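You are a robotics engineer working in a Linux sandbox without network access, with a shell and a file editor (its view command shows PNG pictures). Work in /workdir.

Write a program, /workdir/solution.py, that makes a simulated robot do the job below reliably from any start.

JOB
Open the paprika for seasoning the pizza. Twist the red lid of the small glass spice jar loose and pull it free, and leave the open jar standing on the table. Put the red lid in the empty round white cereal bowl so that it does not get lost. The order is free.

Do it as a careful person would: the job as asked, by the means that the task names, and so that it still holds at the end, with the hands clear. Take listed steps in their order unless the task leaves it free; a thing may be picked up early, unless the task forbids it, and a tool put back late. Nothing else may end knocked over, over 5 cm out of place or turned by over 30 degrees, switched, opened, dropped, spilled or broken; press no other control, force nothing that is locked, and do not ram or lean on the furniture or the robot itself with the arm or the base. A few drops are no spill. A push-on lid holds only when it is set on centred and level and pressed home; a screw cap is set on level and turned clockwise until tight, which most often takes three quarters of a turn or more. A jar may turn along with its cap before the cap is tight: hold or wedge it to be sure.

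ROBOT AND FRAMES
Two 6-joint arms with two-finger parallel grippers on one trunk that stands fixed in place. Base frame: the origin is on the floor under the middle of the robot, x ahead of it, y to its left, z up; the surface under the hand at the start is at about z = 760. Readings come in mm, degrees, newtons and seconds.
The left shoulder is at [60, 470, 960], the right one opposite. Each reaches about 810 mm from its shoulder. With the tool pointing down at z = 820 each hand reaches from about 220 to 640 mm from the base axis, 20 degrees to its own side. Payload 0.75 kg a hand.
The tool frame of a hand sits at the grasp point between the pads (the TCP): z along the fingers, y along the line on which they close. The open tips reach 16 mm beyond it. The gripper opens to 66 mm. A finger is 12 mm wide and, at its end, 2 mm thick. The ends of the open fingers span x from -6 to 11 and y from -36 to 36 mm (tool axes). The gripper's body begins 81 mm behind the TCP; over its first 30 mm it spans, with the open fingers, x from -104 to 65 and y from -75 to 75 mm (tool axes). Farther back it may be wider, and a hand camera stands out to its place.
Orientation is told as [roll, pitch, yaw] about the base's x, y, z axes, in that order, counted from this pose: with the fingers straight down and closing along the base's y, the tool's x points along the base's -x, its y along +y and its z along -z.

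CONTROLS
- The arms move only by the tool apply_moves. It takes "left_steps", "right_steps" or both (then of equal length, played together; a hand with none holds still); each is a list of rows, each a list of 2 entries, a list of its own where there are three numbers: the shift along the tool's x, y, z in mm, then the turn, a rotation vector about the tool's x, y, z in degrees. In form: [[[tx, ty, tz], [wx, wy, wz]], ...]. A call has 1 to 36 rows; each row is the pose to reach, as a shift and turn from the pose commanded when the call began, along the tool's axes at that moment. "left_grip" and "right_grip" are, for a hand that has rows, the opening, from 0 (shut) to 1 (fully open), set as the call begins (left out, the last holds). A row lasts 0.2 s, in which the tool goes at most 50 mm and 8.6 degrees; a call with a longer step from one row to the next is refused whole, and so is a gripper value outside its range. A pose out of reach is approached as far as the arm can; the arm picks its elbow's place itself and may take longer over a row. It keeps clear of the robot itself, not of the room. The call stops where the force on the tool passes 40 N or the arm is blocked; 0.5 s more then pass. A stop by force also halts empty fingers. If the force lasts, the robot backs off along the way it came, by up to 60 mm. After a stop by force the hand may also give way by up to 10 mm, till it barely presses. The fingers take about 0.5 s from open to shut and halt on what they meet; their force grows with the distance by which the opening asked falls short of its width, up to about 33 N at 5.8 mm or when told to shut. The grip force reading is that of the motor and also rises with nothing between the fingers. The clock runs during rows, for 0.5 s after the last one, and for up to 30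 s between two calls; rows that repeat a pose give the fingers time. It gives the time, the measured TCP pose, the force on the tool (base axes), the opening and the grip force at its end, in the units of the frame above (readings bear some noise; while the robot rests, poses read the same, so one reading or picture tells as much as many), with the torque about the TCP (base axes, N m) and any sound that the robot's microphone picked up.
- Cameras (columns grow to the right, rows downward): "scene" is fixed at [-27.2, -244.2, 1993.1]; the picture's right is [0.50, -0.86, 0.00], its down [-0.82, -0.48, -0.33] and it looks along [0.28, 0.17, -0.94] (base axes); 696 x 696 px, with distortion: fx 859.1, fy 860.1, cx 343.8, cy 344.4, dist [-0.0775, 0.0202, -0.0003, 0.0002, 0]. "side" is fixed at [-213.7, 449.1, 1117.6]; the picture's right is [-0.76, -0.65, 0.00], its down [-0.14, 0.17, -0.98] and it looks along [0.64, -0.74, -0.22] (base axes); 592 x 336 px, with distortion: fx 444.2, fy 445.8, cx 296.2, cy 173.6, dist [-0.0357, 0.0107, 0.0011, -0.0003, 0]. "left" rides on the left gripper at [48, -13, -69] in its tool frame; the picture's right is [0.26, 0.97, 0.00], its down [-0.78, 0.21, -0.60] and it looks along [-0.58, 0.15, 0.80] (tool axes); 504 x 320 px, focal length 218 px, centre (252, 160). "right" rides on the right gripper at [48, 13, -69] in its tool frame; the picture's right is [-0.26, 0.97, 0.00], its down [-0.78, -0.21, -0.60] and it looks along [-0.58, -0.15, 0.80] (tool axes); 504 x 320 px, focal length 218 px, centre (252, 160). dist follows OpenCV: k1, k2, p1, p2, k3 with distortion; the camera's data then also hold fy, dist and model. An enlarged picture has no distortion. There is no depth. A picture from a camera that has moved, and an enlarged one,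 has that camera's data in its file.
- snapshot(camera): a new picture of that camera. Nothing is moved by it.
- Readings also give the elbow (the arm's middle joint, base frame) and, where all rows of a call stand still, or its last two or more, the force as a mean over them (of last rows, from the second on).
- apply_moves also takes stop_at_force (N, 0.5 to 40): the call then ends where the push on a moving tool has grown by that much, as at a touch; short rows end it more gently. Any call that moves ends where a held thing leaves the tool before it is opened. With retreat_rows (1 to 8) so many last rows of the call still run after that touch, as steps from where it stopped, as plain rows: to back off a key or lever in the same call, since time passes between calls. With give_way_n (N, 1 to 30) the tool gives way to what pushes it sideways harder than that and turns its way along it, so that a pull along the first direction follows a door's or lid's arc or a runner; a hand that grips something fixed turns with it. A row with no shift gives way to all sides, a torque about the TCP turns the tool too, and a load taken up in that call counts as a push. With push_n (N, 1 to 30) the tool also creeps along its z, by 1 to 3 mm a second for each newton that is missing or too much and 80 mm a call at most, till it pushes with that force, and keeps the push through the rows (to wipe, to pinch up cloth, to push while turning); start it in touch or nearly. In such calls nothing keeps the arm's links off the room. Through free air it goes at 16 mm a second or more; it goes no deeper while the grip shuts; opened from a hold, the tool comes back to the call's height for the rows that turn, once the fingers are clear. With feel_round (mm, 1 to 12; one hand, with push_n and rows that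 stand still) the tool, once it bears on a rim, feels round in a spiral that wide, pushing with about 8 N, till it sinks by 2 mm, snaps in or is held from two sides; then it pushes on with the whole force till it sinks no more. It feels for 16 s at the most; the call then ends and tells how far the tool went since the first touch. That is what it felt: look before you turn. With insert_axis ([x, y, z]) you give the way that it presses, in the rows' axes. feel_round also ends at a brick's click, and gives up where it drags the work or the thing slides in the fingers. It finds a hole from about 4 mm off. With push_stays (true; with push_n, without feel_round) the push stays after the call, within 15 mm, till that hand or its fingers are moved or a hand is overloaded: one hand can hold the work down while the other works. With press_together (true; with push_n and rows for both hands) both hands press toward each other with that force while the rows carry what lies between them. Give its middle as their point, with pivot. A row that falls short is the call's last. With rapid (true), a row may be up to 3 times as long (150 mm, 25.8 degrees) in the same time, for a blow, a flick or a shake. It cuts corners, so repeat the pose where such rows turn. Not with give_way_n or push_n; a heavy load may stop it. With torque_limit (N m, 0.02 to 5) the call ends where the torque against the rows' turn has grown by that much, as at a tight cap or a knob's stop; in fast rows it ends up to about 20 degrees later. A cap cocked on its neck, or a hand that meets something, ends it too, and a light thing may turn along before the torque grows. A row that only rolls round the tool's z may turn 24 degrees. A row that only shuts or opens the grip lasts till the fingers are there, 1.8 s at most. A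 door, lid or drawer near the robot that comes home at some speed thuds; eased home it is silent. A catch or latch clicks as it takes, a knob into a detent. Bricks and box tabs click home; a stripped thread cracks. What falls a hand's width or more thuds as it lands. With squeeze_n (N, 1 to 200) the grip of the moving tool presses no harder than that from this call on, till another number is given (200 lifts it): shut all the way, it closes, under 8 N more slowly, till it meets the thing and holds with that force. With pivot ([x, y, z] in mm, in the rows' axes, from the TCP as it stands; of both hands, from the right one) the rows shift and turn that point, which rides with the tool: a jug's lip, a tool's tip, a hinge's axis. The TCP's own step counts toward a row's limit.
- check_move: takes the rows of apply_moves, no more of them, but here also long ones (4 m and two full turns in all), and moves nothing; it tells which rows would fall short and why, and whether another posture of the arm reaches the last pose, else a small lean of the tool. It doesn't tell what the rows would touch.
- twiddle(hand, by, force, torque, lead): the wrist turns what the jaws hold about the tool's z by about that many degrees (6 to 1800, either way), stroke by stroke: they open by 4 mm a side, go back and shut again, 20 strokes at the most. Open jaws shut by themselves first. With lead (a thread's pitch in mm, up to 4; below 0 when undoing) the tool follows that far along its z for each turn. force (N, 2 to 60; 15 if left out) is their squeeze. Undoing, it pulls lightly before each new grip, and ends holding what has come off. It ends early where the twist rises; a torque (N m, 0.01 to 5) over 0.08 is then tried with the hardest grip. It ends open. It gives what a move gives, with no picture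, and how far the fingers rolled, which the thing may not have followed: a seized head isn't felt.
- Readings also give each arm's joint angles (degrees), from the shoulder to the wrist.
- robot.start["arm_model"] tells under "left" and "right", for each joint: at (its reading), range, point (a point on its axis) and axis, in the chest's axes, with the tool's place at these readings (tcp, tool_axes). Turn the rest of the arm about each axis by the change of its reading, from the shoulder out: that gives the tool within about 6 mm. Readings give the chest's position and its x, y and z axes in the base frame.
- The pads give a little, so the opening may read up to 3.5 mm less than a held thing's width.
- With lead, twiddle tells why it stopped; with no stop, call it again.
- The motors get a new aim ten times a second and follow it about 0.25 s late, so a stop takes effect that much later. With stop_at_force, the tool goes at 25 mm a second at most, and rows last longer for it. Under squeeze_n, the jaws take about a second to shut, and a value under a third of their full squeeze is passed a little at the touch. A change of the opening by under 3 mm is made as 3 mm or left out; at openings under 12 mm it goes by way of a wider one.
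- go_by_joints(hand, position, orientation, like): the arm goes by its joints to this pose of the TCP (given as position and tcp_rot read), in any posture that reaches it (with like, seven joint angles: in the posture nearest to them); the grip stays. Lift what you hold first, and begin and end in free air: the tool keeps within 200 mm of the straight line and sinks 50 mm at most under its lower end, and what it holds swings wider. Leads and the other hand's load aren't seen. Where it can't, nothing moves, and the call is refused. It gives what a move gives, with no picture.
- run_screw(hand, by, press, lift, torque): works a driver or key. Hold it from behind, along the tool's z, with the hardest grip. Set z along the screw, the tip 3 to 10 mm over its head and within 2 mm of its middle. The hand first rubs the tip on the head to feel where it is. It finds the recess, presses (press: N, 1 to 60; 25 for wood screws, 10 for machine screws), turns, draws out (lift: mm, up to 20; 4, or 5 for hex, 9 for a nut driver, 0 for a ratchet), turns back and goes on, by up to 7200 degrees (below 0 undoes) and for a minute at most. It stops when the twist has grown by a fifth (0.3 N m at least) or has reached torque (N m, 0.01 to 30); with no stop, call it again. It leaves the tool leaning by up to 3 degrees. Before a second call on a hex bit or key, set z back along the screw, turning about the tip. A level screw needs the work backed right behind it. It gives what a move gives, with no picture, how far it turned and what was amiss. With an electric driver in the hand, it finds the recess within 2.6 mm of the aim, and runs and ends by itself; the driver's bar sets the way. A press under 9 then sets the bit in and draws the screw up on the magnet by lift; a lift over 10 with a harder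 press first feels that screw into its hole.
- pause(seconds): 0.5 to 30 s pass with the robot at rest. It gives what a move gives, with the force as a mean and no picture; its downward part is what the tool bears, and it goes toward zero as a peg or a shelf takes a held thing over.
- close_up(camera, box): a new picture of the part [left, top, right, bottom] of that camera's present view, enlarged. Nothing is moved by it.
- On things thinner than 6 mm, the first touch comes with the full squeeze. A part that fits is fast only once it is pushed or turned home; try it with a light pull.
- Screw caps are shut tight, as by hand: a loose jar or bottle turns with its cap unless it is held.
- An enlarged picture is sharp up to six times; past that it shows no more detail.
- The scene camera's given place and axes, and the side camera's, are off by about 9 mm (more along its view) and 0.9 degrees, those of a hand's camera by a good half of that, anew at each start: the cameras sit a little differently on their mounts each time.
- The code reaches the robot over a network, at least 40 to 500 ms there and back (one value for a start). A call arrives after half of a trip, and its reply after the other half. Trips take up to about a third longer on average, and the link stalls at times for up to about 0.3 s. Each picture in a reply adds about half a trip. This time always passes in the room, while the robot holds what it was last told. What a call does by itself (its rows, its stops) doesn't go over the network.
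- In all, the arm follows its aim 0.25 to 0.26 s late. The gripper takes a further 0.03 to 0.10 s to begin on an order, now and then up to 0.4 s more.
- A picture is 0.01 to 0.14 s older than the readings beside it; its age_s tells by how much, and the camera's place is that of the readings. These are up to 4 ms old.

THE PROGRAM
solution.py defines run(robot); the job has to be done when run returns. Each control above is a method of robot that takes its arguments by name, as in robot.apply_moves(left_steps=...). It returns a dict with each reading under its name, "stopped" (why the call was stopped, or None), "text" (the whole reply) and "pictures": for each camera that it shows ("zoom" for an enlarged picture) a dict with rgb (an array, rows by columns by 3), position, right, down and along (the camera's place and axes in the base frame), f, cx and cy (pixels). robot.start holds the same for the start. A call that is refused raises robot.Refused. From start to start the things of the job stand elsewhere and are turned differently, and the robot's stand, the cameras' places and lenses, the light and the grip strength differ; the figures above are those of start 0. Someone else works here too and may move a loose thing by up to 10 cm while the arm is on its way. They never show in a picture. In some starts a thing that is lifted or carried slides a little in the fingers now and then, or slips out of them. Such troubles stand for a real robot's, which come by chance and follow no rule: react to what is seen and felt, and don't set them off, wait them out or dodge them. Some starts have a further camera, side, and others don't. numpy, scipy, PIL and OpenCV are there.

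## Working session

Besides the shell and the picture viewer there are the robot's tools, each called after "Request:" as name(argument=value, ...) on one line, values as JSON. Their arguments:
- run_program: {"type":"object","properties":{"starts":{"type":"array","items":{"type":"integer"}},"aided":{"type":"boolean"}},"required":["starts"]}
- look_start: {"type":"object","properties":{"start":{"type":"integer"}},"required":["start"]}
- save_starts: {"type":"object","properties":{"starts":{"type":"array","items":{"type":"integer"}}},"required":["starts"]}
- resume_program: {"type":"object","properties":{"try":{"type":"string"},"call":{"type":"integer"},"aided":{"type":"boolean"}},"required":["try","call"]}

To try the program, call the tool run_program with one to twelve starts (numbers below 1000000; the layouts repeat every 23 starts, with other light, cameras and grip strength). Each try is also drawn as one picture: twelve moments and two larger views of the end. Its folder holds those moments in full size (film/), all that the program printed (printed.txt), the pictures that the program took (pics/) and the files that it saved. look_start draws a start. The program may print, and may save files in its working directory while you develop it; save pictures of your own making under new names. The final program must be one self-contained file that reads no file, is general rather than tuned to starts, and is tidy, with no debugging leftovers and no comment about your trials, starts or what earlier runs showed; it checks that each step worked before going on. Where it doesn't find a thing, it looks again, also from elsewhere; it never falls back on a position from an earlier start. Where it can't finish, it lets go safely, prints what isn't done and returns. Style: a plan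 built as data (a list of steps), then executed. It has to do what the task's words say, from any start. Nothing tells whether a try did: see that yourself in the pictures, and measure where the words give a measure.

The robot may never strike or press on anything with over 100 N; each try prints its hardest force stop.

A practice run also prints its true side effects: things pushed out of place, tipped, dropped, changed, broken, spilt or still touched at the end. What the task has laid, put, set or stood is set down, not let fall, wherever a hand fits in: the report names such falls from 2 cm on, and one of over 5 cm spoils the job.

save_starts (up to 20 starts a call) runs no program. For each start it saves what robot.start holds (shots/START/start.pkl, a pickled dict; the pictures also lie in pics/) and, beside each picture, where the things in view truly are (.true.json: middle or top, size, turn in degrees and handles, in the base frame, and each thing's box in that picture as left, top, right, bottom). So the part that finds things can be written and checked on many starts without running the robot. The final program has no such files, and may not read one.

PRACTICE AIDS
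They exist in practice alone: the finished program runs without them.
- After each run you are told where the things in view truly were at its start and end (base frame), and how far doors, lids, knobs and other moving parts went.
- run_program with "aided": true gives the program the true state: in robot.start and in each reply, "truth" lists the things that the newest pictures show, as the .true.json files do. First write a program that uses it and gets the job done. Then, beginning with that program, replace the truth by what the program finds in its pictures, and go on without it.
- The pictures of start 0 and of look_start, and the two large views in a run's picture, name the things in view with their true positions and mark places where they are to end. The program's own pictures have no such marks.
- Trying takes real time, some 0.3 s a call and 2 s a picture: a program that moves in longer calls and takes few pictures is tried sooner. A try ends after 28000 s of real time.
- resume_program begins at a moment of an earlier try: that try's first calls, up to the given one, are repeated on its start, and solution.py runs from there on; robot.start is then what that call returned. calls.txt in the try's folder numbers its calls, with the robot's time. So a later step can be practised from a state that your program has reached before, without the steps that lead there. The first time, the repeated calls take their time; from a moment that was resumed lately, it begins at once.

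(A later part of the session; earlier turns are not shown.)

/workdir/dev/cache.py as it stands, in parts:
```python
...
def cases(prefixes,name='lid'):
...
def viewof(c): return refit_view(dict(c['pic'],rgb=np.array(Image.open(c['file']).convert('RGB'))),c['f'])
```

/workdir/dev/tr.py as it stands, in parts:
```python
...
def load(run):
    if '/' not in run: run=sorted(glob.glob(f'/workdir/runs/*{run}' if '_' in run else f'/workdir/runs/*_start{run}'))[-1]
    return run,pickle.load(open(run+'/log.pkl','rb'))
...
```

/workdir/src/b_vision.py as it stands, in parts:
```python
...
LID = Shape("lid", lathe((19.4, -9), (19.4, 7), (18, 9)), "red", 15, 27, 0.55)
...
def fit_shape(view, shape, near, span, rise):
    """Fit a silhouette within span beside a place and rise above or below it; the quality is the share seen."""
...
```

```bash
cd /workdir && cat src/b_vision.py src/c_planning.py; cat dev/watch.py dev/wrap.py dev/carry.py
```

```text
# ---------------------------------------------------------------- vision

Shape = namedtuple("Shape", "name body colour inner outer enough")
Fit = namedtuple("Fit", "centre quality")
Sighting = namedtuple("Sighting", "shape camera view centre")

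LID = Shape("lid", lathe((19.4, -9), (19.4, 7), (18, 9)), "red", 15, 27, 0.55)
BOWL = Shape("bowl", lathe((75, 0)), "white", 69, 81, 0.33)
CLEARLY_SEEN, LIKELY_SEEN = 0.88, 0.7
CELL = 3


class View:
    """A picture with its camera's geometry and colour masks."""

    def __init__(self, picture, shift=0.0, twist=np.eye(3)):
        self.eye = np.array(picture["position"], float) + shift
        self.axes = np.array([picture[key] for key in ("right", "down", "along")], float) @ twist.T
        self.focal = np.array([picture["f"], picture.get("fy", picture["f"])])
        self.centre = np.array([picture["cx"], picture["cy"]])
        self.lens = list(picture.get("dist", (0, 0)))[:2]
        self.rgb = cv2.GaussianBlur(picture["rgb"].astype(np.float32), (0, 0), 0.8)
        self.size = np.array(self.rgb.shape[1::-1])
        red, green, blue = self.rgb.transpose(2, 0, 1)
        light = self.rgb.max(2)
        tint = 1 - self.rgb.min(2) / np.maximum(light, 1)
        hue = (green - blue) / np.maximum(red - self.rgb.min(2), 1)
        warm = (red == light) & (red > 45)
        self.masks = {"red": warm & (tint > 0.14) & (abs(hue) < np.minimum(0.2, 0.65 * tint)),
                      "wood": warm & (tint > 0.55) & (hue > 0.2) & (hue < 0.55),
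                      "white": (tint < 0.35) & (light > 135),
                      "pale": (tint < 0.45) & (light > 190)}

    def project(self, points):
        local = (points - self.eye) @ self.axes.T
        flat = local[..., :2] / np.maximum(local[..., 2:], 1e-3)
        square = np.minimum((flat * flat).sum(-1, keepdims=True), 2)
        return flat * (1 + self.lens[0] * square + self.lens[1] * square ** 2) * self.focal + self.centre

    def scale(self, point):
        """Pixels to the millimetre at a point."""
        return self.focal[0] / np.linalg.norm(point - self.eye)

    def inside(self, pixels, border=1):
        return ((pixels > border) & (pixels < self.size - border)).all(-1)

    def pick(self, image, pixels):
        index = np.clip(pixels, 0, self.size - 1).astype(int)
        return image[index[..., 1], index[..., 0]]

    def shows(self, mask, pixels):
        return self.pick(mask, pixels) & self.inside(pixels)

    def sees_past(self, points, near):
        """Which of the points near a place have a patch of bare table behind them."""
        width = 2 * max(1, round(5 * self.scale(near))) + 1
        brush = cv2.getStructuringElement(cv2.MORPH_ELLIPSE, (width, width))
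        return self.shows(cv2.erode(self.masks["wood"].astype(np.uint8), brush) > 0, self.project(points))

    def edges(self, pixels, normals, reach):
        """Where the colour changes along each normal, and by how much."""
        steps = np.arange(-reach, reach + 0.01, 0.25)
        at = (pixels[:, None] + normals[:, None] * steps[:, None] - 0.5).astype(np.float32)
        colour = cv2.remap(self.rgb, at[..., 0], at[..., 1], cv2.INTER_LINEAR, borderMode=cv2.BORDER_REPLICATE)
        first = colour[:, :4].mean(1, keepdims=True)
        change = colour[:, -4:].mean(1, keepdims=True) - first
        contrast = np.linalg.norm(change, axis=2)
        share = ((colour - first) * change).sum(2) / np.maximum(contrast, 1) ** 2
        last = len(steps) - 1 - (share < 0.5)[:, ::-1].argmax(1)
        return pixels + normals * (steps[last] + 0.125)[:, None], contrast[:, 0]


def unit(vectors):
    return vectors / np.maximum(np.linalg.norm(vectors, axis=-1, keepdims=True), 1e-9)


def fingertip_edges():
    """Points along three edges of each open fingertip, in the tool frame."""
    outer, front, back = np.array([[8.5, 34.4, 16], [8.5, 32.4, 16], [-1.1, 32.4, 16]])
    front_run, back_run = np.array([[0.21, 0.41, -1], [-0.344, 0.09, -1]])
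    runs = [np.linspace(outer + 20 * front_run, outer + 2 * front_run, 10),
            np.linspace(0.8 * front + 0.2 * back, 0.2 * front + 0.8 * back, 10),
            np.linspace(back + 2 * back_run, back + 24 * back_run, 10)]
    return np.array([run * [1, side, 1] for side in (-1, 1) for run in runs])


def fit_mount(view, tcp, axes):
    """A hand camera's true seat, from its own fingertips: quality, shift and twist in the tool frame."""
    points = fingertip_edges() @ axes.T + tcp
    along = view.project(points[:, -1]) - view.project(points[:, 0])
    normals = np.repeat(unit(along[:, ::-1] * [1, -1] * np.repeat([1, -1], 3)[:, None]), 10, 0)
    points = points.reshape(-1, 3)
    light = np.log(view.rgb[..., 0] + 20)
    shifts = grid((15, 1), (11, 1), (15, 1.5)).reshape(-1, 3) @ axes.T
    pixels = view.project(points - shifts[:, None])
    step = view.pick(light, pixels + 2 * normals) - view.pick(light, pixels - 2 * normals)
    seat = np.append(shifts[np.minimum(step, 0.8).mean(1).argmax()], np.zeros(3))

    def place(x):
        return view.project((points - view.eye - x[:3]) @ spin(x[3:]) + view.eye)

    for reach in (5, 3.5):
        found = view.edges(place(seat), normals, reach)[0]
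        result = least_squares(lambda x: np.append(((found - place(x)) * normals).sum(1), x[3:]),
                               seat, loss="soft_l1", f_scale=0.4)
        seat = result.x
    return np.mean(abs(result.fun[:-3]) < 0.8), axes.T @ seat[:3], axes.T @ seat[3:]


def outline(view, body, count):
    """Evenly spaced points on a convex body's silhouette, and their outward normals in the picture."""
    pixels = view.project(body)
    order = cv2.convexHull(pixels.astype(np.float32), returnPoints=False)[:, 0]
    order = np.append(order, order[0])
    along = np.append(0, np.cumsum(np.linalg.norm(np.diff(pixels[order], axis=0), axis=1)))
    at = np.linspace(0, along[-1], count, endpoint=False)
    points = np.stack([np.interp(at, along, column) for column in body[order].T], 1)
    pixels = view.project(points)
    return points, unit((np.roll(pixels, -1, 0) - np.roll(pixels, 1, 0))[:, ::-1] * [1, -1])


def rim_evidence(inner_hit, outer_hit, inner_colour, outer_colour):
    """From 0 to 1: the right colour inside an outline, and something else outside it."""
    contrast = np.linalg.norm(inner_colour - outer_colour, axis=-1)
    return inner_hit * np.where(outer_hit, np.minimum(contrast / 70, 1), 1)


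def spot(view, shape, middle, half_depth, half_width):
    """The place in a level area where a round shape shows best."""
    area = grid((half_depth + shape.outer, CELL), (half_width + shape.outer, CELL), (0, 1))[:, :, 0] + middle
    pixels = view.project(area)
    colour, hit = view.pick(view.rgb, pixels), view.pick(view.masks[shape.colour], pixels)
    filled = view.shows(view.masks[shape.colour] | view.masks["pale"], pixels)
    margin = shape.outer // CELL

    def beside(image, offset):
        return np.roll(image, -np.round(offset[:2] / CELL).astype(int), (0, 1))[margin:-margin, margin:-margin]

    rim = fill = 0.0
    for way in RING[::2]:
        inner, outer = way * shape.inner, way * shape.outer
        own = beside(hit, inner) | beside(hit, inner + CELL * way) & beside(filled, inner)
        rim = rim + rim_evidence(own, beside(hit, outer), beside(colour, inner), beside(colour, outer))
        fill = fill + beside(filled, 0.6 * inner)
    score = np.minimum(rim, fill) / len(RING[::2])
    best = np.unravel_index(cv2.GaussianBlur(score, (0, 0), 0.6).argmax(), score.shape)
    return Fit(area[margin:, margin:][best], score[best])


def scan(view, shape, height):
    """The best place for a shape at this height in the whole work area."""
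    return spot(view, shape, np.array([450.0, -30.0, height]), 300, 500)


def fit_shape(view, shape, near, span, rise):
    """Fit a silhouette within span beside a place and rise above or below it; the quality is the share seen."""
    mask = view.masks[shape.colour]
    ahead = unit(near - view.eye)
    if not view.inside(view.project(near), -view.size[1] / 4):
        return Fit(near, 0.0)
    across = unit(np.cross(view.axes[1], ahead))
    probe = max(2.5, 0.05 * shape.outer * view.scale(near))
    step = max(0.7 * probe / view.scale(near), span / 28)
    depth_step = min(step * np.linalg.norm(near - view.eye) / shape.outer, span / 3)
    shifts = grid((span, step), (span, step), (1.4 * span, depth_step)).reshape(-1, 3)
    shifts = shifts @ [across, np.cross(ahead, across), ahead]
    shifts = shifts[abs(shifts[:, 2]) < rise]
    points, normals = outline(view, shape.body + near, 32)
    pixels = view.project(points + shifts[:, None])
    inner, outer = pixels - probe * normals, pixels + probe * normals
    score = rim_evidence(view.shows(mask, inner), view.pick(mask, outer),
                         view.pick(view.rgb, inner), view.pick(view.rgb, outer)).mean(1)
    pose = np.append(near + shifts[score.argmax()], [0, 0])
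    own_or_glare = mask | view.masks["pale"]
    for reach in (2.4 * probe, 1.6 * probe, 3.5):
        tilt = spin([*pose[3:], 0])
        points, normals = outline(view, shape.body @ tilt.T + pose[:3], 48)
        local = (points - pose[:3]) @ tilt
        found, contrast = view.edges(view.project(points), normals, reach)
        use = contrast > np.where(view.pick(mask, found + 3 * normals), 35, 15)
        use &= view.inside(found, 3) & view.pick(own_or_glare, found - 3 * normals)

        def misfit(x):
            error = found - view.project(local @ spin([*x[3:], 0]).T + x[:3])
            return np.concatenate([(error * normals).sum(1) * use, (x[:3] - near) / (2 * span), x[3:] / 6])

        result = least_squares(misfit, pose, loss="cauchy", f_scale=0.7)
        pose = result.x
    plausible = (score.max() > 0.3 and apart(pose, near) < 1.5 * span and abs(pose[2] - near[2]) < rise
                 and math.hypot(*pose[3:]) < 25)
    return Fit(pose[:3], plausible * np.mean((abs(result.fun[:-5]) < 1.2) & use))


def table_edge(view, lid):
    """The x of the table's near edge: the first sharp change of colour from the lid toward the robot, if any."""
    area = grid((150, 3), (200, 6), (0, 1))[:, :, 0] + [lid[0] - 180, 0, TABLE]
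    colour = np.log(view.pick(view.rgb, view.project(area)) + 10)
    change = np.percentile(np.linalg.norm(colour[4:] - colour[:-4], axis=-1), 40, axis=1)
    return area[2:-2, 0, 0][change > 0.3].max(initial=-math.inf)


class Surroundings:
    """The room around the lid: whatever no view sees bare table behind is taken to be solid."""

    STEP = 7

    def __init__(self, lid, edge, sightings):
        """Each view is aligned on the lid; specks that lie wholly beside it belong to the jar."""
        voxels = grid((280, self.STEP), (280, self.STEP), (77, self.STEP)) + [*lid[:2], TABLE + 87]
        solid = voxels[..., 0] > edge
        for seen in sightings:
            solid &= ~seen.view.sees_past(voxels + seen.centre - lid, seen.centre)
        distance = np.linalg.norm((voxels - lid)[..., :2], axis=-1)
        solid &= (distance > 42) & (voxels[..., 2] < TABLE + 92)
        blobs = label(solid)[0]
        solid &= np.isin(blobs, blobs[distance > 72])
        solid = np.maximum.accumulate(solid[..., ::-1], axis=2)[..., ::-1]
        self.corner = voxels[0, 0, 0]
        self.room = (distance_transform_edt(~solid) - distance_transform_edt(solid)) * self.STEP
        self.nearest_x = min(edge + 55, lid[0]) if math.isfinite(edge) else lid[0]

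    def clearance(self, points):
        """The least distance from the points to anything solid; negative within it."""
        index = np.clip(np.round((points - self.corner) / self.STEP), 0, np.array(self.room.shape) - 1)
        return self.room[tuple(index.astype(int).T)].min()


# ---------------------------------------------------------------- planning

Stroke = namedtuple("Stroke", "cost lean start span")
Grasp = namedtuple("Grasp", "cost side axes")
Tactic = namedtuple("Tactic", "cost shift heading stroke carry")

JAR = lathe((22, -70), (22, -30), (19, 5))
HOLDING_WAY = ((130, 110), (130, 51), (60, 46), (30, 15), (0, 0))


def crowding(room):
    """The cost of passing things so closely. They are mapped larger than they are, so a graze is the last resort."""
    return math.inf if room < -10 else 4 * max(0, 28 - room) + 300 * (room < 4)


def clear_of(points, top, radius):
    """How far points stay from an upright cylinder."""
    return np.maximum(np.linalg.norm((points - top)[:, :2], axis=1) - radius, points[:, 2] - top[2]).min()


def hand_room(clearance, side, places, axes, wrist_sign):
    """A hand's least clearance at these places; there is none if one of them is out of its reach."""
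    if not all(posture(side, tcp, axes, wrist_sign) for tcp in places):
        return -math.inf
    hand = HAND @ axes.T
    return clearance(np.vstack([hand[hand[:, 2] < 90] + tcp for tcp in places]))


def strokes_at(lid):
    """The strokes that the right arm can make on a lid there, cheapest first.

    A stroke that draws the wrist in makes the soft shoulder sag, so it costs more.
    """
    outward = bearing("right", lid)
    strokes = []
    for lean in (38, 45):
        reachable = {heading for heading in range(0, 171, 10)
                     if posture("right", lid + 10 * UP, tool(heading, lean), 1)}
        for start, span in itertools.product(reachable, (60, 50, 40)):
            if reachable.issuperset(range(start, start + span + 1, 10)):
                cost = (60 - span) + max(0, outward - start - 5) + (lean - 38) / 2
                strokes.append(Stroke(cost, lean, start, span))
    return sorted(strokes)


def best_grasp(sides, way, below, clearance):
    """The best grasp from above, so far below the lid, that comes in, follows the lid's way and leaves."""
    options = []
    for side, lean, swing in itertools.product(sides, range(8, 57, 6), range(-90, 91, 15)):
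        axes = tool(bearing(side, np.mean(way, 0)) + swing, lean)
        places = [place - below * UP for place in way]
        places += [place - back * axes[:, 2] for place in (way[0], way[-1]) for back in (55, 110)]
        room = hand_room(clearance, side, places, axes, 1)
        options.append(Grasp(crowding(room) + abs(swing) / 5 + abs(lean - 20) / 3, side, axes))
    return min(options, key=lambda option: option.cost)


def best_carry(surroundings, lid, shift):
    way = [lid + share * shift for share in np.linspace(0, 1, 10)]
    grasp = best_grasp(SHOULDERS, way, CARRY_BELOW_LID, surroundings.clearance)
    jar_room = surroundings.clearance(np.vstack([JAR + place for place in way[2:]])) - 3
    return grasp._replace(cost=grasp.cost + crowding(jar_room))


def choose_tactic(surroundings, lid):
    """Where to stand the jar for the twisting, from which side to hold it, and with which stroke."""
    options = []
    for shift in grid((200, 20), (200, 20), (0, 1)).reshape(-1, 3):
        distance = np.linalg.norm(shift)
        strokes = strokes_at(lid + shift) if lid[0] + shift[0] >= surroundings.nearest_x else []
        here = []
        for heading in range(-160, 51, 10):
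            stroke = next((s for s in strokes if 120 <= s.start - heading <= 240 - s.span), None)
            if stroke:
                axes = tool(heading, HOLDER_LEAN)
                way = [lid + shift - back * axes[:, 2] + (up - HOLD_BELOW_LID) * UP for back, up in HOLDING_WAY]
                cost = stroke.cost + crowding(hand_room(surroundings.clearance, "left", way, axes, -1))
                cost += abs(stroke.start + stroke.span / 2 - heading - 180) / 10 + 0.2 * distance + 25 * (distance > 0)
                here.append(Tactic(cost, shift, heading, stroke, None))
        options += sorted(here, key=lambda tactic: tactic.cost)[:1]
    best = Tactic(math.inf, None, None, None, None)
    for tactic in sorted(options, key=lambda tactic: tactic.cost):
        if tactic.cost < best.cost and tactic.shift.any():
            carry = best_carry(surroundings, lid, tactic.shift)
            tactic = tactic._replace(cost=tactic.cost + carry.cost, carry=carry)
        if tactic.cost < best.cost:
            best = tactic
    require(best.cost < math.inf, "there is no room to hold the jar")
    return best


def vantage(side, point, swing, back):
    """A pose from which a hand's camera looks at a point from back before it, as steeply as the arm allows."""
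    for lean, share in itertools.product((3, 12, 21, 30, 39, 48), (1, 0.5, 0)):
        axes = tool(bearing(side, point) + share * swing, lean)
        tcp = point - (back + 2 * lean) * unit(axes[:, 2] * LEVEL) + (max(160, FREE_AIR + 20 - point[2]) - lean) * UP
        if posture(side, tcp, axes, 1):
            return tcp, axes
    return None




# ---- development: truth after every move of the jar's carry
_move = Arm.move
def _watching(self, tcp, axes=None, **k):
    _move(self, tcp, axes, **k)
    w = _who()
    if w.startswith("fetch_jar") and "close_in" not in w and "park" not in w:
        self.body.picture(self.side)
Arm.move = _watching


# ---- development logging
import pickle, sys as _sys
np.set_printoptions(precision=1, suppress=True, linewidth=200)
_LOG, _T = [], []
def _strip(r):
    r = dict(r)
    if r.get("pictures"): r["pictures"] = {k: {a: b for a, b in p.items() if a != "rgb"} for k, p in r["pictures"].items()}
    return r
def _who():
    f = _sys._getframe(2); names = []
    while f:
        if f.f_code.co_name not in ("do", "run", "_run", "attempt", "move", "picture", "call", "<module>", "<genexpr>", "<listcomp>", "<lambda>") and "solution" in f.f_code.co_filename: names.append(f.f_code.co_name)
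        f = f.f_back
    return ".".join(names[::-1])
class _Proxy:
    def __init__(s, r):
        s._r = r; s.start = r.start; s.Refused = r.Refused; _LOG.append(("start", {}, _strip(r.start), "", {}))
    def __getattr__(s, name):
        def call(**k):
            r = getattr(s._r, name)(**k); _LOG.append((name, k, _strip(r), _who(), {})); return r
        return call
def _note(key, value): _LOG[-1][4].setdefault(key, []).append(value)
def _tap(name, pick):
    fn = globals()[name]
    def tapped(*a, **k):
        out = fn(*a, **k); _note(name, pick(a, out)); return out
    globals()[name] = tapped
_tap("fit_shape", lambda a, o: (a[1].name, np.array(a[2]), a[3:5], np.array(o.centre), float(o.quality), a[0].eye, a[0].axes))
_tap("spot", lambda a, o: (a[1].name, np.array(o.centre), float(o.quality)))
_tap("fit_mount", lambda a, o: o)
_tap("choose_tactic", lambda a, o: (a[0].corner, a[0].room.astype(np.float16), a[1], o.cost, o.shift, o.heading, tuple(o.stroke), o.carry and tuple(o.carry)))
_arrive = Arm.arrive
def _arrived(self, reply, tcp, axes):
    _note("aim", (self.side, np.array(tcp), axes)); return _arrive(self, reply, tcp, axes)
Arm.arrive = _arrived
_run = run
def run(robot):
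    try: _run(_Proxy(robot))
    finally: pickle.dump(_LOG, open("log.pkl", "wb"))
import sys,glob; sys.path.insert(0,'/workdir/dev')
from tr import *
for run in sorted(sum((glob.glob(f'/workdir/runs/{p}*') for p in sys.argv[1:]),[])):
    L=pickle.load(open(run+'/log.pkl','rb')); rows=[]
    for n,k,r,who,notes in L:
        if who.startswith('fetch_jar') and not any(w in who for w in('close_in','park','reach')):
            for side,p,R in notes.get('aim',[]):
                t=np.array(r[side+'_position']); rows.append((who,t[2],t[2]-p[2],side,r[side+'_finger_gap']))
    g=[i for i,r in enumerate(rows) if r[0].endswith('take.grip')]
    if g: z0=rows[g[0]][1]; print(run.split('start')[-1],rows[0][3][0],' '.join(('|' if 'release' in r[0] else '')+f"{r[1]-z0:.0f}/{r[2]:.0f}" for r in rows[g[0]:]))
```

Request:
run_program(starts=[164,130,131,118,95,144], aided=true)

```text
start 164: the program ran to its end; ended at 266 s after 194 calls; force stops 0; side effects: none; picture: runs/022_start164/film.png
truly, at the start (base frame, mm): spice jar middle [499.0, 116.0, 810.0], turned 46.0 degrees; lid middle [499.0, 116.0, 854.0], turned 46.0 degrees; small bowl middle [408.0, -110.0, 794.0], turned -127.0 degrees; salt shaker middle [420.0, 170.0, 804.0], turned -90.0 degrees; mozzarella piece middle [582.0, -95.0, 794.0], turned -80.0 degrees; mozzarella piece middle [584.0, -119.0, 795.0], turned -87.0 degrees; mozzarella crumb middle [576.0, -70.0, 772.0], turned -82.0 degrees; mozzarella piece middle [599.0, -65.0, 790.0], turned -100.0 degrees; mozzarella piece middle [603.0, -92.0, 791.0], turned -92.0 degrees; mozzarella piece middle [614.0, -142.0, 805.0], turned -89.0 degrees; mozzarella piece middle [597.0, -135.0, 784.0], turned -98.0 degrees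; mozzarella piece middle [597.0, -111.0, 778.0], turned -88.0 degrees; mozzarella piece middle [621.0, -113.0, 801.0], turned -56.0 degrees; mozzarella piece middle [613.0, -85.0, 778.0], turned -104.0 degrees; square bowl middle [634.0, -85.0, 804.0], turned -90.0 degrees; mozzarella piece middle [628.0, -113.0, 786.0], turned -84.0 degrees
truly, at the end (base frame, mm): spice jar middle [321.0, 54.0, 810.0], turned 45.0 degrees; lid middle [409.0, -109.0, 777.0], turned -82.0 degrees; small bowl middle [408.0, -112.0, 794.0], turned -127.0 degrees; salt shaker middle [420.0, 170.0, 804.0], turned -90.0 degrees; pastry brush middle [520.0, 480.0, 766.0], turned -85.0 degrees; wooden spoon middle [600.0, 450.0, 768.0], turned -94.0 degrees; mozzarella piece middle [584.0, -119.0, 795.0], turned -87.0 degrees; mozzarella piece middle [614.0, -142.0, 805.0], turned -89.0 degrees; mozzarella piece middle [597.0, -135.0, 784.0], turned -98.0 degrees
Done: the open jar stands on the table and its lid lies in the bowl.

start 130: the program ran to its end; ended at 245 s after 186 calls; force stops 0; side effects: none; picture: runs/022_start130/film.png
truly, at the start (base frame, mm): spice jar middle [452.0, 153.0, 810.0], turned 42.0 degrees; lid middle [452.0, 153.0, 854.0], turned 42.0 degrees; small bowl middle [370.0, -105.0, 794.0], turned 139.0 degrees; salt shaker middle [420.0, 220.0, 804.0], turned -90.0 degrees; mozzarella piece middle [582.0, -45.0, 794.0], turned -80.0 degrees; mozzarella piece middle [584.0, -69.0, 795.0], turned -87.0 degrees; mozzarella crumb middle [577.0, -20.0, 772.0], turned -82.0 degrees; mozzarella piece middle [599.0, -15.0, 790.0], turned -100.0 degrees; mozzarella piece middle [603.0, -42.0, 791.0], turned -92.0 degrees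; mozzarella piece middle [614.0, -92.0, 805.0], turned -89.0 degrees; mozzarella piece middle [597.0, -85.0, 784.0], turned -98.0 degrees; mozzarella piece middle [597.0, -61.0, 778.0], turned -88.0 degrees; mozzarella piece middle [621.0, -63.0, 801.0], turned -56.0 degrees; mozzarella piece middle [613.0, -35.0, 778.0], turned -104.0 degrees; square bowl middle [634.0, -35.0, 804.0], turned -90.0 degrees; mozzarella piece middle [628.0, -63.0, 786.0], turned -84.0 degrees
truly, at the end (base frame, mm): spice jar middle [310.0, 73.0, 810.0], turned 50.0 degrees; lid middle [374.0, -106.0, 777.0], turned -96.0 degrees; small bowl middle [370.0, -105.0, 794.0], turned 139.0 degrees; salt shaker middle [420.0, 220.0, 804.0], turned -90.0 degrees; pastry brush middle [520.0, 530.0, 766.0], turned -85.0 degrees; wooden spoon middle [600.0, 500.0, 768.0], turned -94.0 degrees
Done: the open jar stands on the table and its lid lies in the bowl.

start 131: the program ran to its end; ended at 249 s after 183 calls; force stops 0; side effects: none; picture: runs/022_start131/film.png
truly, at the start (base frame, mm): spice jar middle [477.0, 172.0, 810.0], turned 57.0 degrees; lid middle [477.0, 172.0, 854.0], turned 57.0 degrees; small bowl middle [393.0, -120.0, 794.0], turned -88.0 degrees; salt shaker middle [470.0, 320.0, 804.0], turned -90.0 degrees; mozzarella piece middle [634.0, 31.0, 795.0], turned -87.0 degrees; mozzarella piece middle [632.0, 56.0, 794.0], turned -80.0 degrees; mozzarella piece middle [664.0, 8.0, 805.0], turned -89.0 degrees; mozzarella piece middle [647.0, 15.0, 784.0], turned -98.0 degrees; mozzarella piece middle [647.0, 39.0, 778.0], turned -88.0 degrees; mozzarella crumb middle [627.0, 80.0, 772.0], turned -82.0 degrees; mozzarella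 piece middle [671.0, 37.0, 801.0], turned -56.0 degrees; mozzarella piece middle [653.0, 58.0, 791.0], turned -92.0 degrees; mozzarella piece middle [675.0, 11.0, 785.0], turned -95.0 degrees; mozzarella piece middle [688.0, 2.0, 798.0], turned -91.0 degrees; mozzarella piece middle [649.0, 86.0, 790.0], turned -100.0 degrees; mozzarella piece middle [678.0, 37.0, 786.0], turned -84.0 degrees
truly, at the end (base frame, mm): spice jar middle [401.0, 29.0, 810.0], turned 57.0 degrees; lid middle [346.0, -176.0, 777.0], turned -79.0 degrees; small bowl middle [343.0, -175.0, 794.0], turned -88.0 degrees; salt shaker middle [470.0, 320.0, 804.0], turned -90.0 degrees; pizza pan middle [440.0, -680.0, 769.0], turned -90.0 degrees; pastry brush middle [570.0, 630.0, 766.0], turned -85.0 degrees
Done: the open jar stands on the table and its lid lies in the bowl.

start 118: the program ran to its end; ended at 263 s after 183 calls; force stops 0; side effects: none; picture: runs/022_start118/film.png
truly, at the start (base frame, mm): spice jar middle [499.0, 116.0, 810.0], turned 46.0 degrees; lid middle [499.0, 116.0, 854.0], turned 46.0 degrees; small bowl middle [408.0, -110.0, 794.0], turned -127.0 degrees; salt shaker middle [420.0, 170.0, 804.0], turned -90.0 degrees; mozzarella piece middle [582.0, -95.0, 794.0], turned -80.0 degrees; mozzarella piece middle [584.0, -119.0, 795.0], turned -87.0 degrees; pastry brush middle [520.0, 480.0, 766.0], turned -85.0 degrees; flowered plate middle [636.0, 117.0, 769.0], turned -90.0 degrees; mozzarella piece middle [599.0, -65.0, 790.0], turned -100.0 degrees; mozzarella piece middle [603.0, -92.0, 791.0], turned -92.0 degrees; wooden spoon middle [600.0, 450.0, 768.0], turned -94.0 degrees; mozzarella piece middle [614.0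, -142.0, 805.0], turned -89.0 degrees; mozzarella piece middle [597.0, -135.0, 784.0], turned -98.0 degrees; mozzarella piece middle [597.0, -111.0, 778.0], turned -88.0 degrees; mozzarella piece middle [621.0, -113.0, 801.0], turned -56.0 degrees; mozzarella piece middle [613.0, -85.0, 778.0], turned -104.0 degrees
truly, at the end (base frame, mm): spice jar middle [343.0, 52.0, 810.0], turned 44.0 degrees; lid middle [412.0, -107.0, 777.0], turned -86.0 degrees; small bowl middle [408.0, -110.0, 794.0], turned -127.0 degrees; salt shaker middle [420.0, 170.0, 804.0], turned -90.0 degrees; pastry brush middle [520.0, 480.0, 766.0], turned -85.0 degrees; wooden spoon middle [600.0, 450.0, 768.0], turned -94.0 degrees; mozzarella piece middle [584.0, -119.0, 795.0], turned -87.0 degrees; mozzarella piece middle [614.0, -142.0, 805.0], turned -89.0 degrees; mozzarella piece middle [597.0, -135.0, 784.0], turned -98.0 degrees
Done: the open jar stands on the table and its lid lies in the bowl.

start 95: the program ran to its end; ended at 329 s after 214 calls; force stops 0; side effects: none; picture: runs/022_start95/film.png
truly, at the start (base frame, mm): spice jar middle [499.0, 116.0, 810.0], turned 46.0 degrees; lid middle [499.0, 116.0, 854.0], turned 46.0 degrees; small bowl middle [408.0, -110.0, 794.0], turned -127.0 degrees; salt shaker middle [420.0, 170.0, 804.0], turned -90.0 degrees; mozzarella piece middle [582.0, -95.0, 794.0], turned -80.0 degrees; mozzarella piece middle [584.0, -119.0, 795.0], turned -87.0 degrees; mozzarella crumb middle [576.0, -70.0, 772.0], turned -82.0 degrees; mozzarella piece middle [599.0, -65.0, 790.0], turned -100.0 degrees; mozzarella piece middle [603.0, -92.0, 791.0], turned -92.0 degrees; mozzarella piece middle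 [614.0, -142.0, 805.0], turned -89.0 degrees; mozzarella piece middle [597.0, -135.0, 784.0], turned -98.0 degrees; mozzarella piece middle [597.0, -111.0, 778.0], turned -88.0 degrees; mozzarella piece middle [621.0, -113.0, 801.0], turned -56.0 degrees; pastry brush middle [520.0, 480.0, 766.0], turned -85.0 degrees; mozzarella piece middle [613.0, -85.0, 778.0], turned -104.0 degrees; square bowl middle [634.0, -85.0, 804.0], turned -90.0 degrees
truly, at the end (base frame, mm): spice jar middle [402.0, 35.0, 810.0], turned 55.0 degrees; lid middle [408.0, -106.0, 777.0], turned -61.0 degrees; small bowl middle [408.0, -110.0, 794.0], turned -127.0 degrees; salt shaker middle [420.0, 170.0, 804.0], turned -90.0 degrees; pastry brush middle [520.0, 480.0, 766.0], turned -85.0 degrees; wooden spoon middle [600.0, 450.0, 768.0], turned -94.0 degrees; mozzarella piece middle [584.0, -119.0, 795.0], turned -87.0 degrees; mozzarella piece middle [614.0, -142.0, 805.0], turned -89.0 degrees; mozzarella piece middle [597.0, -135.0, 784.0], turned -98.0 degrees
Done: the open jar stands on the table and its lid lies in the bowl.

start 144: the program ran to its end; ended at 252 s after 195 calls; force stops 0; side effects: none; picture: runs/022_start144/film.png
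truly, at the start (base frame, mm): spice jar middle [490.0, 134.0, 810.0], turned 88.0 degrees; lid middle [490.0, 134.0, 854.0], turned 88.0 degrees; small bowl middle [350.0, -36.0, 794.0], turned 20.0 degrees; salt shaker middle [420.0, 220.0, 804.0], turned -90.0 degrees; mozzarella piece middle [584.0, -69.0, 795.0], turned -87.0 degrees; mozzarella piece middle [582.0, -45.0, 794.0], turned -80.0 degrees; mozzarella piece middle [614.0, -92.0, 805.0], turned -89.0 degrees; mozzarella piece middle [597.0, -85.0, 784.0], turned -98.0 degrees; mozzarella piece middle [603.0, -42.0, 791.0], turned -92.0 degrees; mozzarella piece middle [597.0, -61.0, 778.0], turned -88.0 degrees; mozzarella piece middle [621.0, -63.0, 801.0], turned -56.0 degrees; mozzarella piece middle [599.0, -15.0, 790.0], turned -100.0 degrees; flowered plate middle [636.0, 167.0, 769.0], turned -90.0 degrees; mozzarella piece middle [625.0, -89.0, 785.0], turned -95.0 degrees; mozzarella piece middle [638.0, -98.0, 798.0], turned -91.0 degrees; mozzarella piece middle [613.0, -35.0, 778.0], turned -104.0 degrees
truly, at the end (base frame, mm): spice jar middle [297.0, 134.0, 810.0], turned 92.0 degrees; lid middle [355.0, -32.0, 777.0], turned -14.0 degrees; small bowl middle [350.0, -36.0, 794.0], turned 20.0 degrees; salt shaker middle [420.0, 220.0, 804.0], turned -90.0 degrees; pastry brush middle [520.0, 530.0, 766.0], turned -85.0 degrees; wooden spoon middle [600.0, 500.0, 768.0], turned -94.0 degrees
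Done: the open jar stands on the table and its lid lies in the bowl.
```

```bash
cd /workdir && python3 dev/carry.py 022; cat dev/ev.py; python3 dev/ev.py 022_start164 fetch_jar.take 50
```

```text
"""trace with truth changes on every call: ev.py run from to"""
import sys; sys.path.insert(0,'/workdir/dev')
from tr import *
run,L=load(sys.argv[1]); a=sys.argv[2]; n=int(sys.argv[3])
a=int(a) if a.isdigit() else [i for i,l in enumerate(L) if l[3].startswith(a)][0]
prev={}
for i,(nm,k,r,who,notes) in enumerate(L):
    out=''
    for side,p,R in notes.get('aim',[]):
        t=np.array(r[side+'_position']); z=R[:,2]; out+=f"{side[0]} {v(t)} e{v(t-p)} h{np.degrees(np.arctan2(z[1],z[0])):.0f} l{np.degrees(np.arccos(-z[2])):.0f} g{r[side+'_finger_gap']:.0f}"+(' STOP' if r['stopped'] else '')
    for f in notes.get('fit_shape',[]): out+=f' {f[0]} {v(f[3])} q{f[4]:.2f}'
    for f in notes.get('spot',[]): out+=f' {k.get("camera")} spot {f[0]} {v(f[1])} q{f[2]:.2f}'
    for m,t in true(r).items():
        if m in('spice jar','lid','small bowl'):
            s=f"{m[-3:]}{v(t['centre'])}t{t['tilt']}"
            if prev.get(m)!=s or i==a: out+=' '+s
            prev[m]=s
    if a<=i<a+n and out: print(i,who.replace('._dropping',''),out)
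37 fetch_jar.take.reach._watching l (500,115,852) e(1,-4,8) h-17 l14 g66 jar(499,116,810)t0 lid(499,116,854)t0 owl(408,-110,794)t0
39 fetch_jar.take.reach._watching l (500,116,821) e(-0,-4,7) h-17 l14 g66
41 fetch_jar.take.grip._watching l (500,116,820) e(-0,-4,7) h-17 l14 g42 jar(499,117,810)t0 lid(499,117,855)t0
43 fetch_jar.check_unmoved.view  scene spot lid (720,-228,854) q0.58
44 fetch_jar.check_unmoved.view  scene spot bowl (408,-96,828) q1.00
45 fetch_jar._watching l (498,118,820) e(-2,-1,-5) h-17 l14 g42 jar(497,120,810)t1 lid(497,119,855)t1
47 fetch_jar._watching l (496,120,821) e(-5,1,-16) h-17 l14 g42 jar(494,122,811)t2 lid(495,121,856)t2
49 fetch_jar._watching l (494,122,824) e(-6,2,-25) h-17 l14 g42 jar(493,123,814)t3 lid(494,122,858)t3
51 fetch_jar._watching l (495,122,832) e(-6,3,-25) h-17 l14 g42 jar(493,124,822)t3 lid(495,122,866)t3
52 fetch_jar._watching  lid(495,122,867)t3
53 fetch_jar._watching l (483,117,838) e(-1,3,-20) h-17 l14 g42 jar(481,118,827)t2 lid(483,117,872)t2
54 fetch_jar._watching  lid(482,117,872)t2
55 fetch_jar._watching l (467,113,838) e(-1,4,-19) h-17 l14 g42 jar(465,114,828)t2 lid(466,113,872)t2
57 fetch_jar._watching l (451,106,840) e(-0,3,-17) h-17 l14 g42 jar(449,108,830)t2 lid(450,106,874)t2
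59 fetch_jar._watching l (433,101,842) e(-2,3,-15) h-17 l14 g42 jar(431,102,831)t2 lid(432,101,876)t2
60 fetch_jar._watching  jar(431,103,831)t2
61 fetch_jar._watching l (418,95,843) e(-0,2,-15) h-17 l14 g42 jar(417,96,832)t2 lid(418,95,876)t2
62 fetch_jar._watching  jar(416,96,832)t2 lid(417,95,877)t2
63 fetch_jar._watching l (401,90,844) e(-1,4,-14) h-17 l14 g42 jar(399,92,833)t2 lid(400,90,877)t2
65 fetch_jar._watching l (386,84,843) e(-0,3,-14) h-17 l14 g42 jar(384,85,832)t2 lid(385,84,876)t2
67 fetch_jar._watching l (369,77,844) e(-0,1,-13) h-17 l14 g42 jar(368,78,833)t2 lid(368,77,877)t2
68 fetch_jar._watching  jar(367,79,833)t2
69 fetch_jar._watching l (353,72,843) e(-0,2,-14) h-17 l14 g42 jar(351,74,832)t2 lid(352,72,877)t2
70 fetch_jar._watching  jar(351,74,833)t2
71 fetch_jar._watching l (338,68,843) e(1,3,-14) h-17 l14 g42 jar(336,70,832)t2 lid(336,68,876)t2
72 fetch_jar._watching  jar(335,70,832)t2 lid(336,68,877)t2
73 fetch_jar._watching l (321,58,844) e(1,-1,-13) h-17 l14 g42 jar(319,60,833)t2 lid(320,59,877)t2
74 fetch_jar._watching  lid(319,59,877)t2
75 fetch_jar.release._watching l (322,57,838) e(1,-2,5) h-17 l14 g42 jar(320,59,828)t1 lid(320,58,872)t1
77 fetch_jar.release.touch_down._watching l (322,56,835) e(2,-3,6) h-17 l14 g42 jar(321,58,824)t1 lid(320,58,869)t1
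79 fetch_jar.release.touch_down._watching l (322,56,830) e(2,-3,6) h-17 l14 g42 jar(321,58,819)t1 lid(320,58,864)t1
81 fetch_jar.release.touch_down._watching l (322,57,826) e(2,-3,7) h-17 l14 g42 jar(321,58,815)t1 lid(320,58,860)t1
82 fetch_jar.release.touch_down._watching  jar(320,58,815)t1
83 fetch_jar.release.touch_down._watching l (322,56,821) e(2,-4,7) h-17 l14 g42 jar(321,58,810)t0 lid(321,58,855)t0
85 fetch_jar.release.touch_down._watching l (323,55,821) e(3,-4,12) h-17 l14 g42 jar(322,57,810)t0 lid(322,57,854)t0
```

```bash
cd /workdir && for s in 130 131 118 95 144; do echo == $s; python3 dev/ev.py 022_start$s fetch_jar.take 60 | grep -v close_in | grep -E "fetch_jar" | grep -E "jar\(" | sed 's/fetch_jar//; s/._watching//' | awk 'NR<=4 || NR%2==0 || /release/' | cut -c1-130; done
```

```text
== 130
37 .take.reach l (456,156,850) e(2,-1,6) h-62 l8 g66 jar(452,153,810)t0 lid(452,153,854)t0 owl(370,-105,794)t0
41 .take.grip l (454,151,820) e(3,-2,5) h-62 l8 g41 jar(454,154,810)t2 lid(455,155,855)t2
45  l (452,153,820) e(-0,-0,-6) h-62 l8 g41 jar(451,156,811)t2 lid(453,156,855)t2
47  l (447,156,820) e(-5,3,-18) h-62 l8 g41 jar(446,159,811)t4 lid(449,158,856)t4
51  l (435,147,838) e(-1,3,-14) h-62 l8 g41 jar(434,150,828)t3 lid(437,149,873)t3
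55  l (405,129,838) e(-0,2,-14) h-62 l8 g41 jar(404,132,829)t3 lid(406,131,873)t3
57  l (390,120,838) e(1,2,-14) h-62 l8 g41 jar(389,123,828)t4 lid(391,122,873)t4
61  l (359,102,838) e(1,2,-13) h-62 l8 g41 jar(358,105,829)t4 lid(360,104,873)t4
63  l (343,93,838) e(-0,2,-13) h-62 l8 g41 jar(341,96,829)t4 lid(344,95,873)t4
67  l (312,75,839) e(1,2,-12) h-62 l8 g41 jar(310,79,829)t4 lid(313,78,874)t4
69 .release l (314,72,835) e(2,-1,6) h-62 l8 g41 jar(313,75,825)t2 lid(315,75,870)t2
71 .release.touch_down l (314,72,830) e(2,-2,6) h-62 l8 g41 jar(313,75,820)t2 lid(315,75,865)t2
73 .release.touch_down l (315,72,825) e(3,-2,5) h-62 l8 g41 jar(314,75,815)t2 lid(315,75,859)t2
75 .release.touch_down l (315,71,820) e(3,-2,6) h-62 l8 g41 jar(314,75,810)t2 lid(316,75,855)t2
76 .release.touch_down  jar(314,74,810)t2
77 .release.touch_down l (316,70,820) e(4,-3,11) h-62 l8 g41 jar(315,74,810)t2 lid(316,74,855)t2
79 .release.grip l (315,71,815) e(3,-2,6) h-62 l8 g66 jar(313,73,810)t0 lid(313,73,854)t0
== 131
37 .take.reach l (476,178,845) e(3,0,4) h-59 l20 g66 jar(477,172,810)t0 lid(477,172,854)t0 owl(393,-120,794)t0
41 .take.grip l (478,174,816) e(2,2,3) h-59 l20 g42 jar(479,173,810)t0 lid(479,173,855)t0
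45  l (475,175,816) e(-0,4,-9) h-59 l20 g42 jar(476,174,810)t1 lid(477,174,855)t1
47  l (470,177,817) e(-5,6,-20) h-59 l20 g42 jar(472,176,811)t2 lid(473,175,855)t2
51  l (461,161,831) e(-5,5,-18) h-59 l20 g42 jar(462,159,825)t2 lid(464,159,869)t2
54   jar(454,145,810)t0 lid(454,145,855)t0
56   jar(447,128,815)t1
59  l (432,97,848) e(1,3,-1) h-59 l20 g42 jar(431,94,824)t2 lid(431,96,868)t2
63  l (414,65,848) e(1,3,0) h-59 l20 g42 jar(414,63,825)t2 lid(413,64,870)t2
65  l (405,50,847) e(1,3,-2) h-59 l20 g42 jar(404,48,823)t1 lid(404,49,868)t1
69 .release l (398,33,840) e(3,2,2) h-59 l20 g42 jar(397,30,817)t2 lid(397,31,862)t2
71 .release.touch_down l (398,32,836) e(3,1,3) h-59 l20 g42 jar(398,30,812)t2 lid(397,31,857)t2
73 .release.touch_down l (398,32,834) e(3,0,6) h-59 l20 g42 jar(398,29,810)t1 lid(397,29,855)t1
75 .release.grip l (399,31,834) e(4,-1,6) h-59 l20 g66 jar(398,28,810)t0 lid(398,28,854)t0
== 118
37 .take.reach l (499,116,850) e(-0,-2,6) h-17 l14 g66 jar(499,116,810)t0 lid(499,116,854)t0 owl(408,-110,794)t0
45  l (500,117,822) e(-2,0,-6) h-17 l14 g42 jar(498,119,810)t1 lid(498,118,855)t1
47  l (498,119,824) e(-4,2,-15) h-17 l14 g42 jar(496,121,813)t2 lid(497,120,857)t2
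49  l (497,121,825) e(-6,4,-24) h-17 l14 g42 jar(494,123,814)t3 lid(496,121,858)t3
53  l (486,114,837) e(-1,3,-19) h-17 l14 g43 jar(483,116,818)t3 lid(485,116,862)t3
55  l (469,107,839) e(-1,2,-18) h-17 l14 g42 jar(465,109,810)t1 lid(466,109,855)t1
58   jar(450,104,810)t1
61  l (423,90,840) e(1,3,-17) h-17 l14 g42 jar(419,92,811)t1 lid(419,92,856)t1
63  l (407,85,840) e(1,4,-16) h-17 l14 g42 jar(403,87,811)t1 lid(403,86,856)t1
65  l (391,78,841) e(1,3,-15) h-17 l14 g42 jar(387,80,812)t1 lid(388,79,857)t1
69  l (358,66,840) e(-0,3,-17) h-17 l14 g42 jar(354,69,811)t1 lid(354,68,856)t1
73 .release l (346,56,839) e(4,-1,8) h-17 l14 g42 jar(343,58,810)t1 lid(343,58,855)t1
74 .release  jar(343,57,810)t1
75 .release.touch_down l (348,54,839) e(6,-2,13) h-17 l14 g42 jar(344,56,810)t1 lid(345,57,855)t1
77 .release.grip l (346,56,830) e(4,-1,4) h-17 l14 g66 jar(344,56,810)t0 lid(344,56,854)t0
== 95
37 .take.reach l (499,116,849) e(-1,-3,6) h-0 l14 g66 jar(499,116,810)t0 lid(499,116,854)t0 owl(408,-110,794)t0
41 .take.grip l (502,117,822) e(0,-2,7) h-0 l14 g41 jar(499,118,810)t2 lid(499,119,855)t2
45  l (500,120,822) e(-3,1,-5) h-0 l14 g41 jar(496,121,810)t1 lid(496,122,855)t1
47  l (498,122,823) e(-4,3,-16) h-0 l14 g41 jar(494,124,811)t1 lid(495,124,856)t1
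51  l (497,124,835) e(-5,5,-24) h-0 l14 g41 jar(493,125,823)t2 lid(495,124,867)t2
53  l (488,113,839) e(-1,4,-20) h-0 l14 g41 jar(484,114,811)t0 lid(484,114,856)t0
56   jar(474,105,810)t1 lid(473,104,855)t1
58   jar(461,94,810)t1
60   jar(448,84,811)t2
63  l (428,61,841) e(0,2,-18) h-0 l14 g41 jar(425,63,810)t2 lid(424,62,855)t2
66   jar(412,54,811)t2 lid(411,52,855)t2
69 .release l (406,39,840) e(4,-0,9) h-0 l14 g41 jar(404,40,810)t0 lid(404,40,854)t0
71 .release.touch_down l (407,38,840) e(5,-1,14) h-0 l14 g41 jar(405,39,810)t0 lid(405,39,854)t0
73 .release.grip l (406,38,832) e(4,-1,6) h-0 l14 g66 jar(404,38,810)t0 lid(404,38,854)t0
== 144
37 .take.reach l (483,131,848) e(0,-2,8) h30 l20 g66 jar(490,134,810)t0 lid(490,134,854)t0 owl(350,-36,794)t0
41 .take.grip l (490,137,816) e(1,-2,6) h30 l20 g42 jar(491,133,810)t0 lid(491,133,855)t0
45  l (487,139,816) e(-1,1,-6) h30 l20 g42 jar(489,135,810)t1 lid(489,135,855)t1
47  l (484,141,817) e(-4,3,-17) h30 l20 g42 jar(486,138,811)t2 lid(487,136,855)t2
51  l (470,143,833) e(-2,5,-17) h30 l20 g42 jar(471,140,827)t3 lid(473,138,871)t3
53  l (454,143,835) e(-1,4,-15) h30 l20 g42 jar(456,139,828)t2 lid(457,138,873)t2
57  l (421,142,835) e(-1,4,-15) h30 l20 g42 jar(422,139,829)t2 lid(424,137,873)t2
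59  l (404,142,836) e(-1,4,-13) h30 l20 g42 jar(406,138,830)t2 lid(407,137,874)t2
63  l (372,141,838) e(0,3,-12) h30 l20 g42 jar(374,137,831)t2 lid(375,136,876)t2
67  l (340,142,839) e(1,3,-11) h30 l20 g42 jar(342,138,833)t2 lid(342,137,877)t2
69  l (322,143,840) e(1,4,-10) h30 l20 g42 jar(325,139,833)t1 lid(326,138,878)t1
73  l (290,142,840) e(1,3,-10) h30 l20 g42 jar(293,138,833)t1 lid(293,137,878)t1
75 .release l (291,138,834) e(2,-0,4) h30 l20 g42 jar(293,134,828)t1 lid(293,134,872)t1
77 .release.touch_down l (290,138,830) e(2,-0,5) h30 l20 g42 jar(293,134,823)t1 lid(293,134,867)t1
79 .release.touch_down l (290,138,825) e(2,-0,5) h30 l20 g42 jar(293,134,818)t1 lid(292,134,863)t1
81 .release.touch_down l (290,138,820) e(2,-1,5) h30 l20 g42 jar(293,133,813)t1 lid(293,134,858)t1
83 .release.touch_down l (291,138,817) e(2,-1,7) h30 l20 g42 jar(293,133,810)t1 lid(293,134,855)t1
85 .release.touch_down l (291,137,816) e(3,-1,12) h30 l20 g42 jar(293,132,810)t0 lid(293,132,854)t0
```

```bash
cd /workdir && cat > dev/surv.py <<'E'
import sys,glob; sys.path.insert(0,'/workdir/dev')
from tr import *
rows=[]
for run in sorted(sum((glob.glob(f'/workdir/runs/{p}*') for p in sys.argv[1:]),[])):
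    L=pickle.load(open(run+'/log.pkl','rb')); out=[]; cost=[]
    for i,(n,k,r,who,notes) in enumerate(L):
        if 'survey' in who:
            for f in notes.get('fit_shape',[]):
                out.append((i,f[3][2]-854,f[4])); rows.append((f[3][2]-854,f[4]))
        for t in notes.get('choose_tactic',[]): cost.append(round(t[3]))
    bad=[f"#{i} z{z:.0f} q{q:.2f}" for i,z,q in out if q<0.75 or abs(z)>14]
    if bad or max(cost)>250: print(run.split('/')[-1],len(out),'cost',cost,bad)
rows=np.array(rows); print(len(rows),np.percentile(rows[:,0],[0,1,5,50,95,99,100]),np.percentile(rows[:,1],[0,1,5,50]))
E
python3 dev/surv.py 017 019 020 021 022
```

```text
017_start100 5 cost [34] ['#21 z-15 q0.94']
017_start103 5 cost [40] ['#18 z-16 q0.90', '#21 z-7 q0.00']
017_start108 5 cost [60] ['#21 z-16 q0.92']
017_start112 5 cost [22] ['#18 z-15 q0.77']
017_start114 5 cost [267] ['#12 z17 q0.83', '#18 z5 q0.69']
017_start98 5 cost [266] []
017_start99 5 cost [58] ['#21 z-13 q0.71']
019_start117 5 cost [39] ['#9 z-15 q0.88', '#12 z-15 q0.85']
019_start118 5 cost [184] ['#9 z-15 q0.98']
019_start122 5 cost [106] ['#21 z-18 q0.73']
019_start123 5 cost [55] ['#21 z-14 q0.90']
019_start125 5 cost [49] ['#21 z-17 q0.92']
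019_start126 5 cost [38] ['#21 z-15 q0.85']
020_start131 5 cost [61] ['#21 z-20 q0.92']
020_start134 5 cost [39] ['#9 z-18 q0.94', '#12 z-16 q0.94', '#18 z-16 q0.81']
020_start136 5 cost [22] ['#18 z-27 q1.00']
020_start137 5 cost [181] ['#12 z16 q0.88']
021_start141 5 cost [208] ['#9 z-14 q0.96']
021_start146 5 cost [34] ['#21 z-16 q0.96']
021_start157 5 cost [39] ['#9 z-18 q0.92', '#12 z-16 q0.94']
021_start160 5 cost [277] ['#12 z17 q0.85']
021_start164 5 cost [146] ['#9 z-14 q0.96', '#21 z-3 q0.73']
021_start190 5 cost [1024] ['#18 z-27 q0.00']
022_start118 5 cost [154] ['#9 z-14 q1.00']
022_start131 5 cost [61] ['#21 z-20 q0.92']
022_start164 5 cost [157] ['#9 z-15 q0.96', '#21 z23 q0.00']
270 [-27.20447115 -20.03265851 -15.50880805  -6.75722817   3.4251241
  16.0714824   23.05046655] [0.         0.474375   0.83333333 0.91666667]
```

```bash
cd /workdir && cat dev/cache.py | head -60; ls runs/021_start190/pics | head -20; ls dev
```

```text
"""cache lid fits: (run,i,who,file,picdata,note,truth)"""
exec(open('/workdir/dev/weak.py').read().split("if __na"+"me__")[0])
def cases(prefixes,name='lid'):
    out=[]
    for run in sorted(sum((glob.glob(f'/workdir/runs/{p}*') for p in prefixes),[])):
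        L=pickle.load(open(run+'/log.pkl','rb')); fs=sorted(f for f in glob.glob(run+'/pics/*.png') if not f.split('/')[-1].startswith('000')); j=0; T={}
        for i,(n,k,r,who,notes) in enumerate(L):
            T=dict(T,**true(r))
            if n=='snapshot':
                for f in notes.get('fit_shape',[]):
                    if f[0]==name: out.append(dict(run=run.split('/')[-1],i=i,who=who.split('.')[0],file=fs[j],pic=r['pictures'][k['camera']],f=f,T=T))
                j+=1
    return out
def viewof(c): return refit_view(dict(c['pic'],rgb=np.array(Image.open(c['file']).convert('RGB'))),c['f'])
000_left.json
000_left.png
000_right.json
000_right.png
000_scene.json
000_scene.png
000_side.json
000_side.png
004_scene.json
004_scene.png
005_scene.json
005_scene.png
007_right.json
007_right.png
011_right.json
011_right.png
014_right.json
014_right.png
018_left.json
018_left.png
base.py
bind.py
both.py
cache.py
carry.py
col.py
core0.py
core1.py
data.py
drop.py
e1.py
e2.py
e3.py
e4.py
e5.py
e6.py
ed.py
edge.py
edge2.py
err.py
ev.py
feas.py
fing.py
hh.py
hull.py
jarq.py
kin.py
margin.py
margin2.py
mont.py
mv.py
rect.py
scanq.py
sm.py
spot.py
st.py
surv.py
synth.py
t1.py
t2.py
t3.py
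t4.py
t5.py
t6.py
t7.py
t8.py
tr.py
variants.py
vis.py
watch.py
weak.py
wrap.py
```

```bash
cd /workdir && cat > dev/t9.py <<'E'
exec(open('/workdir/dev/cache.py').read())
for pre,idx in (('017_start103',21),('021_start190',18),('022_start164',21),('020_start136',18)):
    for c in cases([pre]):
        if c['i']==idx:
            vw=viewof(c); near=c['f'][1]
            for span,rise in ((60,30),(60,42),(70,48)):
                f=fit_shape(vw,LID,near,span,rise); print(pre,near.round(),span,rise,f.centre.round(),round(f.quality,2))
E
python3 dev/t9.py
```

```text
017_start103 [455.  38. 854.] 60 30 [447.  38. 847.] 0.0
017_start103 [455.  38. 854.] 60 42 [447.  38. 847.] 0.0
017_start103 [455.  38. 854.] 70 48 [447.  37. 846.] 0.92
021_start190 [496. 148. 854.] 60 30 [501. 125. 827.] 0.0
021_start190 [496. 148. 854.] 60 42 [501. 125. 827.] 0.0
021_start190 [496. 148. 854.] 70 48 [486. 129. 848.] 0.94
022_start164 [505. 116. 854.] 60 30 [479. 126. 877.] 0.0
022_start164 [505. 116. 854.] 60 42 [506. 106. 838.] 0.85
022_start164 [505. 116. 854.] 70 48 [505. 106. 839.] 0.85
020_start136 [376.  94. 854.] 60 30 [397.  85. 827.] 1.0
020_start136 [376.  94. 854.] 60 42 [397.  85. 827.] 1.0
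020_start136 [376.  94. 854.] 70 48 [398.  85. 827.] 1.0
```

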